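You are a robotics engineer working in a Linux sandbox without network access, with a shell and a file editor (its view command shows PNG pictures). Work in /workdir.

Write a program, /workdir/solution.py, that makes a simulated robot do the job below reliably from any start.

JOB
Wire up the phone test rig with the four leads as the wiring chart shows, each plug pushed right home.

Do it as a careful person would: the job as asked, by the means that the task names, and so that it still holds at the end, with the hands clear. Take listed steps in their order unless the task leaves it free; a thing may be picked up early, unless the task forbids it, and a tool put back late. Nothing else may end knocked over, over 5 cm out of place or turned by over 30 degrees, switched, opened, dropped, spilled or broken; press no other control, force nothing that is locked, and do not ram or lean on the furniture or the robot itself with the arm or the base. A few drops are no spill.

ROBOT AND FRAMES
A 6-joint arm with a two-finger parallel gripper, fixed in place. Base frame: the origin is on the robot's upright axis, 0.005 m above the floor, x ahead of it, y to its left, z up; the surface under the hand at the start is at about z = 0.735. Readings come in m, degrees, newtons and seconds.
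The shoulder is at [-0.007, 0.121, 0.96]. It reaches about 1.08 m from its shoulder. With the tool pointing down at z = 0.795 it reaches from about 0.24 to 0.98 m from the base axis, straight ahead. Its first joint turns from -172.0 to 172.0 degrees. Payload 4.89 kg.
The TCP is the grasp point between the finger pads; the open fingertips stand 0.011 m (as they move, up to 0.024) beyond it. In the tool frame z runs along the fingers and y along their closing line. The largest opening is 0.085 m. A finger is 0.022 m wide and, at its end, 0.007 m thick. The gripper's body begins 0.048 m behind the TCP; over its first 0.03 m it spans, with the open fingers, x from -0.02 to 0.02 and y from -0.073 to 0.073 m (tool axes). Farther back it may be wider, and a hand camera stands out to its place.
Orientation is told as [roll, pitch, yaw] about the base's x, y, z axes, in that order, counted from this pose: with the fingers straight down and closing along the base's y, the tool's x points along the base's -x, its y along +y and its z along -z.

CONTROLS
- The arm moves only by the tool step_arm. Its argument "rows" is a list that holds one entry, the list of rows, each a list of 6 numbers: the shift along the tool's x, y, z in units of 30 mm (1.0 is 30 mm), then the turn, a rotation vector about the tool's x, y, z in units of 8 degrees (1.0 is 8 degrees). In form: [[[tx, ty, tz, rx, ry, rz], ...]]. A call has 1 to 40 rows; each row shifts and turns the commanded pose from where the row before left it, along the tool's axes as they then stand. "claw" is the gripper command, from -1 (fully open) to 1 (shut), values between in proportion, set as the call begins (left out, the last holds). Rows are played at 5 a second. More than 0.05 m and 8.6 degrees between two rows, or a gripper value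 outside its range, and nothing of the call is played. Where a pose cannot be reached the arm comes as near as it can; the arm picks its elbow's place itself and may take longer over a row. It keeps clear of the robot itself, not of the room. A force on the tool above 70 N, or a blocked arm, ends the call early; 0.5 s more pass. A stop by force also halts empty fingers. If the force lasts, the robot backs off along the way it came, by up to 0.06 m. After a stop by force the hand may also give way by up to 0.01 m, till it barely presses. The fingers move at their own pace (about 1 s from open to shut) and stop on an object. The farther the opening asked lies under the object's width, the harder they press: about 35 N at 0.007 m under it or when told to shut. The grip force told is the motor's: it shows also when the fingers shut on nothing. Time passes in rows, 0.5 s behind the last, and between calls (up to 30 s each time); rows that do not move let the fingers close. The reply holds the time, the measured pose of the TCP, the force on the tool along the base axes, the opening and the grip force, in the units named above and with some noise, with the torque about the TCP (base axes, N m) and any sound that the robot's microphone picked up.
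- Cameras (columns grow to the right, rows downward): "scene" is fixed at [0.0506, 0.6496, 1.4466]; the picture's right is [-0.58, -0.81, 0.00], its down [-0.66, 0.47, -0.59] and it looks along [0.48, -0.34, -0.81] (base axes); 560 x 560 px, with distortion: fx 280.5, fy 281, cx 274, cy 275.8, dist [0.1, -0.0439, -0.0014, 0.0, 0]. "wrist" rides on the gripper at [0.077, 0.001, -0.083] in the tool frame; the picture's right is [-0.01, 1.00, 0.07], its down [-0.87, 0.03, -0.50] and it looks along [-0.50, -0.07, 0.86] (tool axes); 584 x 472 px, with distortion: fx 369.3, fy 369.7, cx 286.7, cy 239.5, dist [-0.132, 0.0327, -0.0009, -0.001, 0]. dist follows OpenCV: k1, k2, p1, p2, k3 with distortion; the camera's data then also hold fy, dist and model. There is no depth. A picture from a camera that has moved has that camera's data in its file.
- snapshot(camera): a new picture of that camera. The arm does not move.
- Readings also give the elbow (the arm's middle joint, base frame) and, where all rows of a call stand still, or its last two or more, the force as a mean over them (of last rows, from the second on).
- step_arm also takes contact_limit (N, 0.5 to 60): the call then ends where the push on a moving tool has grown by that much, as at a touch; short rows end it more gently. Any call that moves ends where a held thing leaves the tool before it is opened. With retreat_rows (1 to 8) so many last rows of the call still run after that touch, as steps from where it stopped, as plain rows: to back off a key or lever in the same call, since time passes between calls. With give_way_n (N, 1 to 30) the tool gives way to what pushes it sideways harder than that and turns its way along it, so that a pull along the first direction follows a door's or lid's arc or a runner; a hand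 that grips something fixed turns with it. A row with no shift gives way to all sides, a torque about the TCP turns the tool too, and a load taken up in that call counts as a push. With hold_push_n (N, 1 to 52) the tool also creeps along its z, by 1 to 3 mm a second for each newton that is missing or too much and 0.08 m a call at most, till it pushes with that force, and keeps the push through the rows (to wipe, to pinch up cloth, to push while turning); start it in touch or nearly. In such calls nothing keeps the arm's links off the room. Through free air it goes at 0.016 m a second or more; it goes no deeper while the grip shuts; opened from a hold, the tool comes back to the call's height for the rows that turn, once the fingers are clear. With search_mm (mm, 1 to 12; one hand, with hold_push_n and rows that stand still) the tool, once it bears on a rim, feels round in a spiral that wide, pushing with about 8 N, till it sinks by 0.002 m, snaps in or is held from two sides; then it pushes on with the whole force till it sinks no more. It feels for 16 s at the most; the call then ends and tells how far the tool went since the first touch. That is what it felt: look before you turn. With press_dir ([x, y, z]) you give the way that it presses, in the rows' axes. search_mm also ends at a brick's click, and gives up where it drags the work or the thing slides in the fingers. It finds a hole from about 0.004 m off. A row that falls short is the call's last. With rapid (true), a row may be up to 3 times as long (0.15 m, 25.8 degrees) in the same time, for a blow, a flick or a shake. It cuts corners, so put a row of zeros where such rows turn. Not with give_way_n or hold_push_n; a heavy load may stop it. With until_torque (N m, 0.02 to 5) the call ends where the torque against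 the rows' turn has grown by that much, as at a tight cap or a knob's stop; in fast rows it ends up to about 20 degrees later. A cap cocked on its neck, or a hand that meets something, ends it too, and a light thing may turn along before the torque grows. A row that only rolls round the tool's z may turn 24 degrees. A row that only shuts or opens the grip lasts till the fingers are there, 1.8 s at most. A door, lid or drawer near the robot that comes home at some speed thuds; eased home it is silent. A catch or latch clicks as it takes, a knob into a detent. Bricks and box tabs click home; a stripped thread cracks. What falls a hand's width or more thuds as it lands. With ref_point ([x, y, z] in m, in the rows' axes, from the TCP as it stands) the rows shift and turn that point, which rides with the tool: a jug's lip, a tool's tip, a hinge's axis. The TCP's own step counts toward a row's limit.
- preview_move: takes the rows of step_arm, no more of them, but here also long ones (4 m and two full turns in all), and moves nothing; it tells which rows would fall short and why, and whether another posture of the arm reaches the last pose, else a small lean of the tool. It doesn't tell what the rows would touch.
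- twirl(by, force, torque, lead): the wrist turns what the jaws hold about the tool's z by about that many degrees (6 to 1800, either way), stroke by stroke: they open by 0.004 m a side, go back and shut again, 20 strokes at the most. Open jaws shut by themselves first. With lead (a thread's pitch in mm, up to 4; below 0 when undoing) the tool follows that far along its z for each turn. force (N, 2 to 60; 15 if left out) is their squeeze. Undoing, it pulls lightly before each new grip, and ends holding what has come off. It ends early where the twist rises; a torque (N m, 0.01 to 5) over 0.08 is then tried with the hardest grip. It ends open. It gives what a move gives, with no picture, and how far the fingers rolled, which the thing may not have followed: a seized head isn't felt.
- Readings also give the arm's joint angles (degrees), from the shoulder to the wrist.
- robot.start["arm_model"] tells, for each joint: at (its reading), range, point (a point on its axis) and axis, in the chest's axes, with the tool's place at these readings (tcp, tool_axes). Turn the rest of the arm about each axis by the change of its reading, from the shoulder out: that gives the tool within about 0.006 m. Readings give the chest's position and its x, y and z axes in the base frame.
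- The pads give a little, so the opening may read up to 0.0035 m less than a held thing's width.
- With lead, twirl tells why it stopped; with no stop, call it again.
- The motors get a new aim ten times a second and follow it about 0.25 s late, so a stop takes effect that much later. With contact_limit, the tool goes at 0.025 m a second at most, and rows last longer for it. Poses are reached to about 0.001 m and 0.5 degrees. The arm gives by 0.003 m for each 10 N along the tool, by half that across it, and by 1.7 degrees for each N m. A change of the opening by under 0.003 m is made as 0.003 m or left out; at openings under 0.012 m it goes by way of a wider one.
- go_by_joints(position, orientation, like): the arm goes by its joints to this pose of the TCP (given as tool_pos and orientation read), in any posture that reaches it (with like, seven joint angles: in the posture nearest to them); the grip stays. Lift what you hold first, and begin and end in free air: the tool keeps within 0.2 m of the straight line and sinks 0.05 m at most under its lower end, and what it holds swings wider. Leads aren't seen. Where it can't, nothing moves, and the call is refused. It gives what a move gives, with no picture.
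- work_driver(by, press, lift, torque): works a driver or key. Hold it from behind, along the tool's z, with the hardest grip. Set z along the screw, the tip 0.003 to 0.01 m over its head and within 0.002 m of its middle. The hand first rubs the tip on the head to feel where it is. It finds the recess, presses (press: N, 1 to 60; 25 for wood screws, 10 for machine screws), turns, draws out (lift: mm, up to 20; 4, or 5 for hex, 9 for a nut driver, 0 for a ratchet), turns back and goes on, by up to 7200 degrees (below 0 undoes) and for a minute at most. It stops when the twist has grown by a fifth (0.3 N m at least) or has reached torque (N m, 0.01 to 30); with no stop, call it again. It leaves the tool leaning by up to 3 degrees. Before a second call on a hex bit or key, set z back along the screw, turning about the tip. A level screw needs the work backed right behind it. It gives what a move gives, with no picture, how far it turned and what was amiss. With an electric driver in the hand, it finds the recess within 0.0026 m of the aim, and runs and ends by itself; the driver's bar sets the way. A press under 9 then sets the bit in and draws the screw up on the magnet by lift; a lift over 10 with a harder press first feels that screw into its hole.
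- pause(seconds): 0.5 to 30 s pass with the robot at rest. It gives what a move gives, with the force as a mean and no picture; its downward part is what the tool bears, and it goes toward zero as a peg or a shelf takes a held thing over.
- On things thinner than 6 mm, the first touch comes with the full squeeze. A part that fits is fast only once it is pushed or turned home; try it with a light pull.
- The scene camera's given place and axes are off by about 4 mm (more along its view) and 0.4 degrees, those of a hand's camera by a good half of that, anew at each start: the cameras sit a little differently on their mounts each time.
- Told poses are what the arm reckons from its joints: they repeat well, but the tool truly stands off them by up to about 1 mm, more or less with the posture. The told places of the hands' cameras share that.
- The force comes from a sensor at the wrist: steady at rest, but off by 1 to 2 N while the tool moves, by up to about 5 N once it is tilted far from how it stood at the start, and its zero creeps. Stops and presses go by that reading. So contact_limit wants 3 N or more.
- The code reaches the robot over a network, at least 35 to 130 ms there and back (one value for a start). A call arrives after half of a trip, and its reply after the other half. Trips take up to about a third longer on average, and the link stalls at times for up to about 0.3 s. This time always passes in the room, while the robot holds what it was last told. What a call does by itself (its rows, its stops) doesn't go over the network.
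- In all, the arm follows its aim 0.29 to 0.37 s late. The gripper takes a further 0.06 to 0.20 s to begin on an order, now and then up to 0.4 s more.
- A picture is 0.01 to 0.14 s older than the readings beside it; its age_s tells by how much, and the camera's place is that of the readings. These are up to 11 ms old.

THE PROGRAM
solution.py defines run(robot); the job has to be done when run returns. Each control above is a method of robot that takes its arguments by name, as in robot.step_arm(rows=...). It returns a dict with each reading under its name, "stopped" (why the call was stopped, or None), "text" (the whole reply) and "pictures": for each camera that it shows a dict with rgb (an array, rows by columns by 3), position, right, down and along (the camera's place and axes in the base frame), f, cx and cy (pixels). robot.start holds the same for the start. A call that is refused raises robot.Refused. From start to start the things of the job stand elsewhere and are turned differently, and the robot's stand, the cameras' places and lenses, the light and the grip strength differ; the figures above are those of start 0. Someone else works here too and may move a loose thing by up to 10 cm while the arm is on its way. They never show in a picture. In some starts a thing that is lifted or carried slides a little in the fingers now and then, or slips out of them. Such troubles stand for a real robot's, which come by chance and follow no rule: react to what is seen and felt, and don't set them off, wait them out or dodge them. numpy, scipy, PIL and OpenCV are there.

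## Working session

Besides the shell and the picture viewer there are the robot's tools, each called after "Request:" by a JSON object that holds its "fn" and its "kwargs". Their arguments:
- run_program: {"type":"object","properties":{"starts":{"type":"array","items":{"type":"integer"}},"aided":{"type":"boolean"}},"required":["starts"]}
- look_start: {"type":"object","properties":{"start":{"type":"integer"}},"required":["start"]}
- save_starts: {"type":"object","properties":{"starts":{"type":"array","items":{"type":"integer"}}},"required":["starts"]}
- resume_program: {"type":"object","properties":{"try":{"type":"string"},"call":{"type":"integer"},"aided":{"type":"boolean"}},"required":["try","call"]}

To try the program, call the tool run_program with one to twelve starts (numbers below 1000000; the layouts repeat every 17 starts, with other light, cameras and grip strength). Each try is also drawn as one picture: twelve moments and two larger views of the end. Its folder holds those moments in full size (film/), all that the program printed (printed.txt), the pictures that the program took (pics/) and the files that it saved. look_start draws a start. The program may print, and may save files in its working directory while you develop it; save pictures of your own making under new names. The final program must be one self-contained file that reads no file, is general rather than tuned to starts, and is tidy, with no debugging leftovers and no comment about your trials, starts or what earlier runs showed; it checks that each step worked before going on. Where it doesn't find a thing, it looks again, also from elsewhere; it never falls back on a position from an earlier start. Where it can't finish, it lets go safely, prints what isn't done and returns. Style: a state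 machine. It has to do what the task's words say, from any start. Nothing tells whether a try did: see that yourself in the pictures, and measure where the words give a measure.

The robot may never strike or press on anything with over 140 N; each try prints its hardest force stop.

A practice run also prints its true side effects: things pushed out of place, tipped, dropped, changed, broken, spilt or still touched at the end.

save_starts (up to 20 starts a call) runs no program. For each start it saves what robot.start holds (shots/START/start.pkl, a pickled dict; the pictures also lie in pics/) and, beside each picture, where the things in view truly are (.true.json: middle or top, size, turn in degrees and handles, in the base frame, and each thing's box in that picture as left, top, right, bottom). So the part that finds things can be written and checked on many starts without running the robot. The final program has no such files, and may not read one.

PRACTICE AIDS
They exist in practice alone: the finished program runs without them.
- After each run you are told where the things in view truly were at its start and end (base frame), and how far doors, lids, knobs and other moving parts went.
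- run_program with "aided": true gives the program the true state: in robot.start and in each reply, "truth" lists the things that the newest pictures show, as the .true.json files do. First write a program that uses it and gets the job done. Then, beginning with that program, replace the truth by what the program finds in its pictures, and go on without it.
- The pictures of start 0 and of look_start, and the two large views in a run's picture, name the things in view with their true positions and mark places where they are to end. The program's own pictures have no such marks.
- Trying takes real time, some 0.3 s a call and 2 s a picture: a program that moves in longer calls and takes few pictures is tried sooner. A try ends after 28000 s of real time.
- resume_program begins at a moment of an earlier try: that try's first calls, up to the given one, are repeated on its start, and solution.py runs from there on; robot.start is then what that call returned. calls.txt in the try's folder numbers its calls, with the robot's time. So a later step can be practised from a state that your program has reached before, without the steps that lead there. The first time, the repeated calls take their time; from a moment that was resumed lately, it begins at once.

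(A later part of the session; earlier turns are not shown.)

```bash
cd /workdir && cp -r src src_v9; ls runs/030_start511 runs/030_start511/film | head -40; cat runs/030_start5*/printed.txt | head; cat dev/t_seat.py; cat > dev/t_end30.py <<'E'
import numpy as np
D={511:[(.403,.534),(.455,.489),(.513,.439),(.551,.404),(.586,.376),(.646,.323),(.669,.308),(.721,.263)],
512:[(.572,.415),(.614,.361),(.661,.301),(.692,.259),(.72,.225),(.769,.16),(.789,.141),(.831,.087)],
513:[(.353,.602),(.404,.555),(.461,.504),(.498,.469),(.532,.44),(.592,.385),(.614,.37),(.665,.324)],
515:[(.478,.448),(.524,.396),(.574,.338),(.607,.298),(.637,.266),(.689,.204),(.709,.187),(.755,.134)],
516:[(.452,.509),(.501,.46),(.555,.406),(.591,.369),(.623,.339),(.68,.281),(.702,.264),(.75,.216)],
517:[(.465,.489),(.512,.438),(.563,.381),(.597,.342),(.627,.31),(.681,.25),(.702,.232),(.748,.181)],
519:[(.479,.433),(.525,.381),(.574,.324),(.607,.283),(.637,.251),(.689,.189),(.709,.171),(.755,.119)],
520:[(.336,.441),(.388,.396),(.446,.346),(.484,.311),(.518,.283),(.579,.229),(.601,.214),(.653,.169)],
521:[(.518,.383),(.561,.329),(.609,.269),(.64,.227),(.668,.194),(.718,.13),(.737,.111),(.78,.057)],
522:[(.312,.482),(.364,.437),(.421,.386),(.459,.351),(.493,.323),(.553,.268),(.576,.253),(.627,.207)],
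523:[(.401,.543),(.449,.494),(.502,.439),(.537,.401),(.569,.37),(.624,.311),(.646,.295),(.694,.245)],
525:[(.349,.504),(.403,.46),(.462,.412),(.501,.378),(.536,.351),(.598,.299),(.622,.285),(.675,.242)]}
L=np.array([46,46,45,42,45,42,50,50.])   # whole length; body+sleeve = 36
exp=(L-36)-L/2      # middle of a seated plug relative to the face (mm)
np.set_printoptions(precision=1,suppress=True,linewidth=150)
for s,p in D.items():
    p=np.array(p)*1000
    best=min(((np.std(p@[-np.sin(a),np.cos(a)]-exp),a) for a in np.radians(np.arange(-60,-30,.01))))
    a=best[1]; v=p@[-np.sin(a),np.cos(a)]-exp; u=p@[np.cos(a),np.sin(a)]
    print(s,'along',np.round(u-u[0]),'depth vs others',v-np.median(v))
E
python3 dev/t_end30.py; for d in runs/030_start5*; do echo -n "$d snaps/pops/thuds: "; grep -o -i "snap\b" $d/calls.txt | wc -l | tr '\n' ' '; grep -c -i "pop" $d/calls.txt | tr '\n' ' '; grep -c -i thud $d/calls.txt; done; head -5 runs/030_start511/calls.txt | cut -c1-300
```

```text
runs/030_start511:
calls.txt
film
film.png
pics
printed.txt
solution.py

runs/030_start511/film:
00_0s.png
01_18s.png
02_59s.png
03_96s.png
04_121s.png
05_183s.png
06_237s.png
07_366s.png
08_455s.png
09_581s.png
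10_813s.png
11_898s.png
# seat_gap offline on the check_all views
import sys
exec(open('/workdir/dev/lib.py').read())
ROWS=(('black',('SUPPLY OUT','HUB IN')),('orange',('HUB FAST','METER IN')),('white',('METER OUT','PHONE CHARGE')),('green',('PHONE EAR','SPEAKER AUX')))
for run in sys.argv[1:]:
    a,V=load(run); j=Job.__new__(Job); j.arm=a; j.room=Room(a); j.bare_room=Room(a); j.room.go=lambda *x,**k:None; j.leads=[Lead(*r) for r in ROWS]
    j.places={n:np.array([k.u,0,SOCKET_HEIGHT]) for n,k in SOCKETS.items()}; out=[]
    for v in of(V,'check_all')[-8:]:
        c=v.at_height(np.array([v.lens[0,2],v.lens[1,2]-65]),0.04); j.socket=min(SOCKETS.values(),key=lambda k:abs(k.u-c[0])); a.look=lambda:v
        g=j.seat_gap(); out.append('None' if g is None else '%4.1f'%(g*1000))
    print(run,*out)
511 along [  0.  69. 145. 197. 242. 322. 349. 418.] depth vs others [ 0.1 -0.2  0.2 -0.1 -0.   0.4  0.  -0.2]
512 along [  0.  68. 145. 197. 241. 322. 350. 418.] depth vs others [-0.  -0.2  0.3  0.4 -0.   0.   0.1 -0.1]
513 along [  0.  69. 146. 197. 241. 323. 349. 418.] depth vs others [ 0.3 -0.6  0.   0.2 -0.2  0.4 -0.  -0.2]
515 along [  0.  69. 146. 198. 242. 323. 349. 419.] depth vs others [-0.4  0.   0.   0.1  0.1 -0.  -0.1 -0.3]
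516 along [  0.  69. 146. 197. 241. 322. 350. 418.] depth vs others [ 0.1 -0.3 -0.1  0.4  0.1  0.5 -0.1 -0.4]
517 along [  0.  69. 146. 198. 241. 322. 350. 418.] depth vs others [-0.2  0.2  0.   0.4 -0.5  0.6 -0.  -0.3]
519 along [  0.  69. 145. 197. 241. 322. 349. 418.] depth vs others [-0.5  0.1  0.3 -0.2 -0.   0.1 -0.6  0. ]
520 along [  0.  69. 145. 197. 241. 322. 349. 418.] depth vs others [-0.1 -0.1  0.6  0.5  0.1  0.7 -0.2 -0.2]
521 along [  0.  69. 146. 198. 241. 323. 349. 418.] depth vs others [-0.1 -0.1  0.6  0.2  0.1  0.8 -0.2 -0.2]
522 along [  0.  69. 145. 197. 241. 322. 349. 418.] depth vs others [-0.6 -0.  -0.1  0.2  0.2  0.1  0.  -0.8]
523 along [  0.  69. 145. 197. 241. 322. 349. 418.] depth vs others [-0.2  0.   0.1  0.2 -0.  -0.3  0.3 -0.2]
525 along [  0.  70. 146. 197. 242. 323. 350. 418.] depth vs others [-0.  -0.1  0.3  0.  -0.4 -0.2  0.1  0.1]
runs/030_start511 snaps/pops/thuds: 0 0 0
runs/030_start512 snaps/pops/thuds: 0 0 0
runs/030_start513 snaps/pops/thuds: 0 0 0
runs/030_start515 snaps/pops/thuds: 0 0 0
runs/030_start516 snaps/pops/thuds: 0 0 0
runs/030_start517 snaps/pops/thuds: 0 0 0
runs/030_start519 snaps/pops/thuds: 0 0 0
runs/030_start520 snaps/pops/thuds: 0 0 0
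runs/030_start521 snaps/pops/thuds: 0 0 0
runs/030_start522 snaps/pops/thuds: 0 0 0
runs/030_start523 snaps/pops/thuds: 0 0 0
runs/030_start525 snaps/pops/thuds: 0 0 0
1 0.1 s snapshot
2 0.2 s snapshot
3 3.9 s step_arm
4 4.0 s snapshot
5 6.7 s step_arm
```

View /workdir/runs/030_start515/film.png

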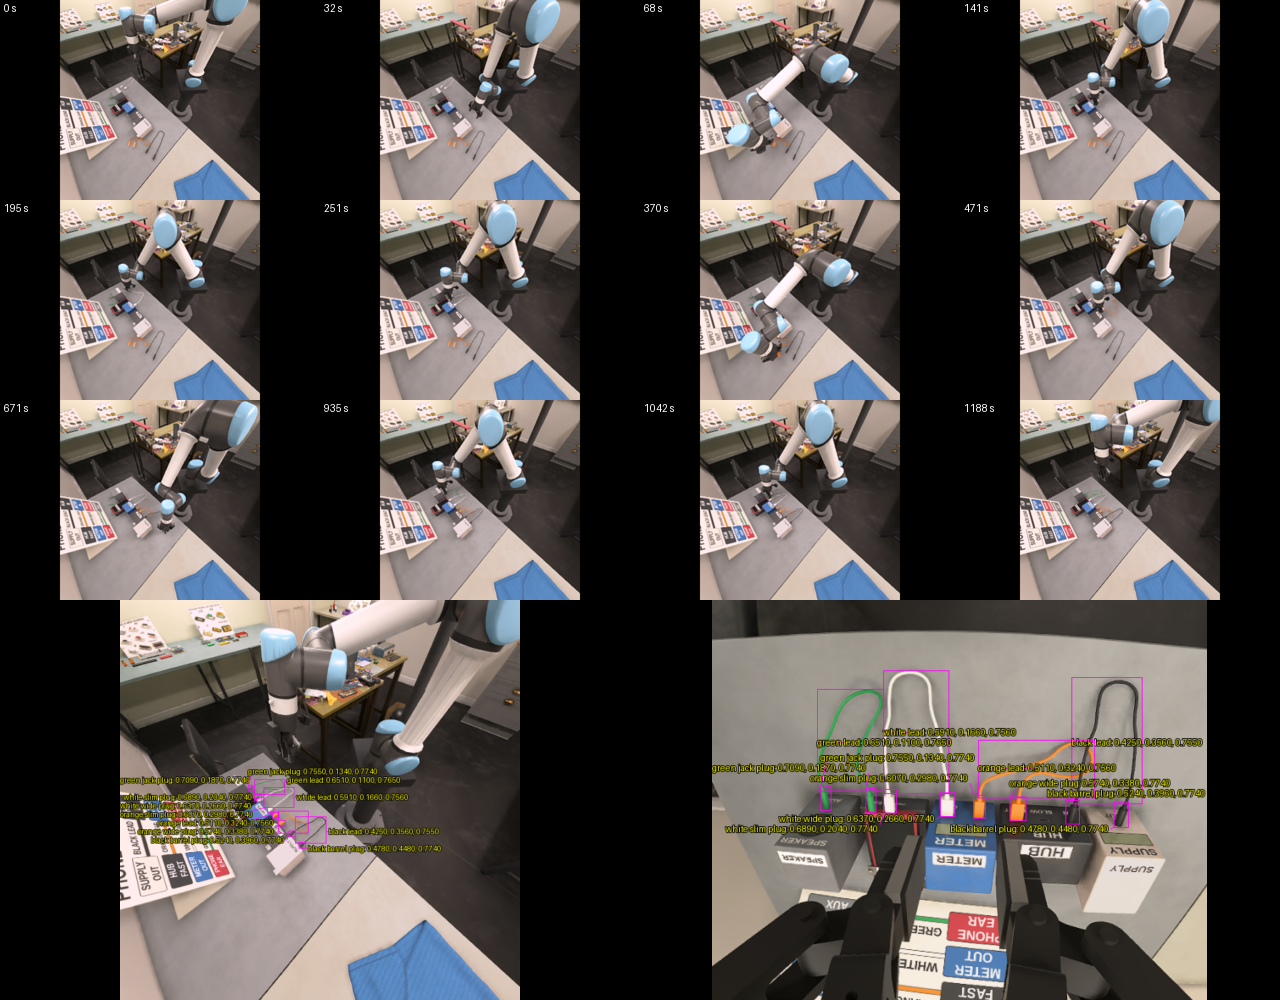

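```bash
cd /workdir && ls runs/030_start511/pics | tail -18; ls runs/030_start511/pics | wc -l; cat > dev/t_end30b.py <<'E'
import glob, numpy as np, cv2
rows=[]
for d in sorted(glob.glob('runs/030_start*')):
    f=sorted(glob.glob(d+'/pics/*wrist.png')+glob.glob(d+'/pics/*wrist.jpg'))[-8:]
    t=[]
    for x in f:
        im=cv2.imread(x); h,w=im.shape[:2]
        c=im[h//2-125:h//2-5, w//2-60:w//2+60].copy(); t.append(c)
    r=np.hstack(t); cv2.putText(r,d[-3:],(2,14),0,.5,(0,255,255),1); rows.append(r)
cv2.imwrite('v/end30.png',np.vstack(rows))
E
python3 dev/t_end30b.py
```

```text
463_wrist.json
463_wrist.png
494_wrist.json
494_wrist.png
496_wrist.json
496_wrist.png
498_wrist.json
498_wrist.png
500_wrist.json
500_wrist.png
502_wrist.json
502_wrist.png
504_wrist.json
504_wrist.png
506_wrist.json
506_wrist.png
508_wrist.json
508_wrist.png
174
```

View /workdir/v/end30.png

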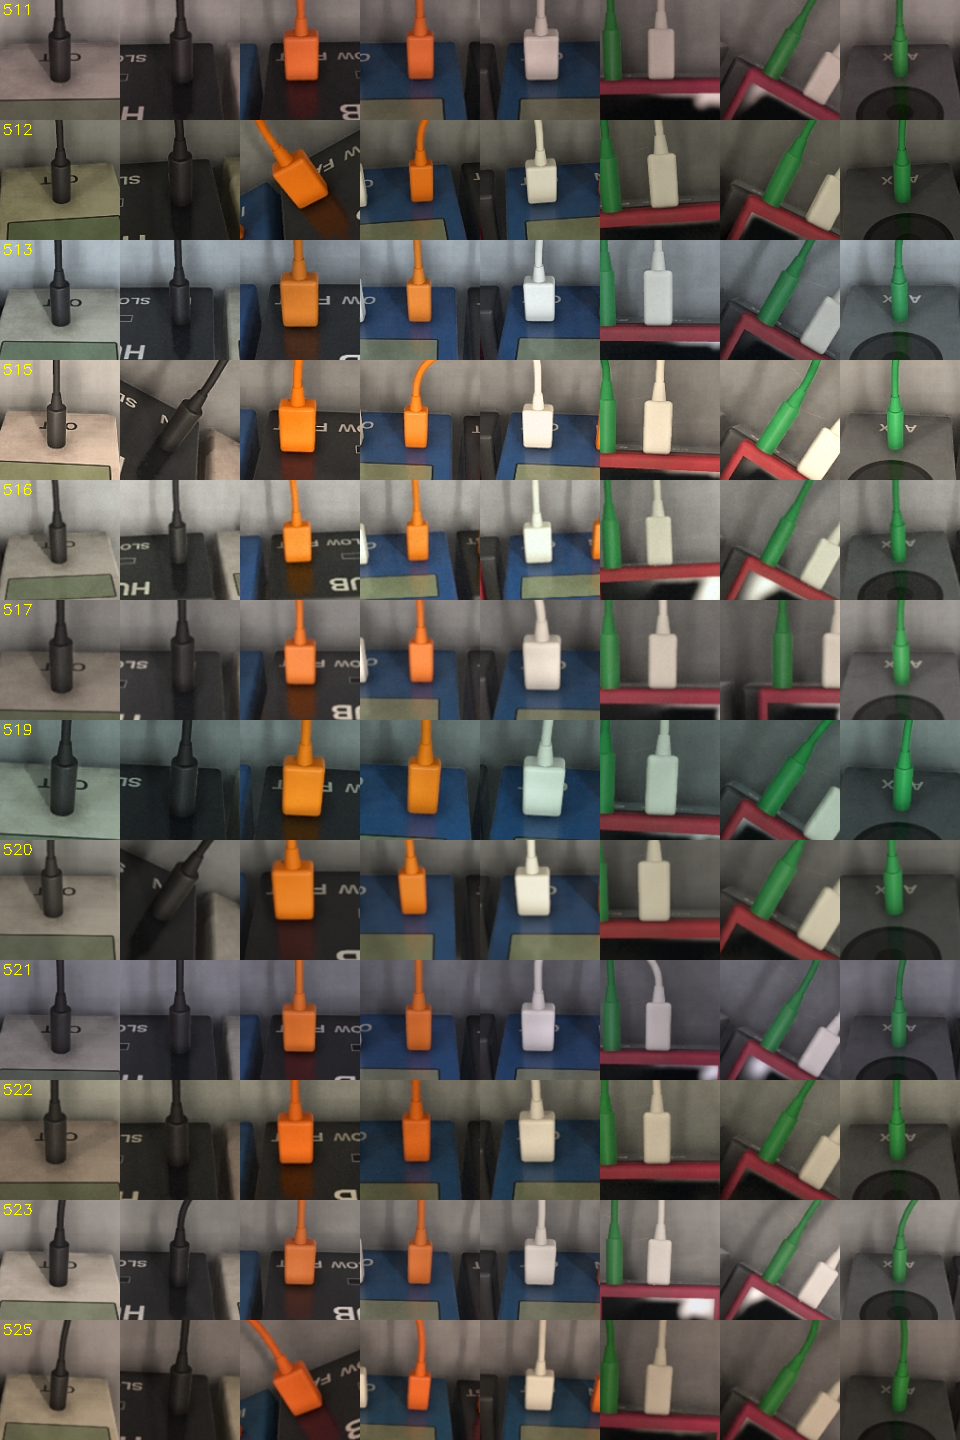

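```bash
cd /workdir && cmp solution.py runs/030_start511/solution.py && echo same; grep -n -i -E "open\(|pickle|truth|imwrite|\bstart [0-9]|debug|TODO|trial|import os|import sys" solution.py; grep -n "print(" solution.py; awk 'length>120' solution.py | wc -l; ls runs | sed 's/_.*//' | sort | uniq -c | tr '\n' ' '; echo; for d in runs/00[1-9]_* runs/01[0-9]_* runs/02[0-3]_*; do python3 - "$d" <<'E'
import sys,os
d=sys.argv[1]
p=d+'/log.pkl'
has = os.path.exists(p) and b'truth' in open(p,'rb').read(20000000)
if not has: print(d, os.path.exists(p), sum(1 for _ in open(d+'/calls.txt')) if os.path.exists(d+'/calls.txt') else None, sum(1 for _ in open(d+'/solution.py')) if os.path.exists(d+'/solution.py') else None)
E
done
```

```text
same
1556:                print(f"The step {state.__name__} ended early: {mishap}")
1590:        print("The rig wasn't found.")
1602:            print("The table wasn't felt.")
1623:        print("The sockets weren't found.")
1641:        print("The chart couldn't be read.")
2063:            print("Not done: no lead is plugged in.")
2066:                print(f"Not done: the {lead.colour} lead isn't home in {socket.name}.")
0
      1 002       1 003       9 005       8 006       1 007       1 008       4 009       3 010       1 011       2 012       1 013       3 014       1 015       8 016       1 018       1 019       1 020       1 021       1 022      12 023      12 024       1 025       1 026      12 027      12 028      12 029      12 030 
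runs/002_start0 False 19 76
runs/003_start0 False 40 97
runs/007_start6 False 48 489
runs/015_start0 False 73 1721
```

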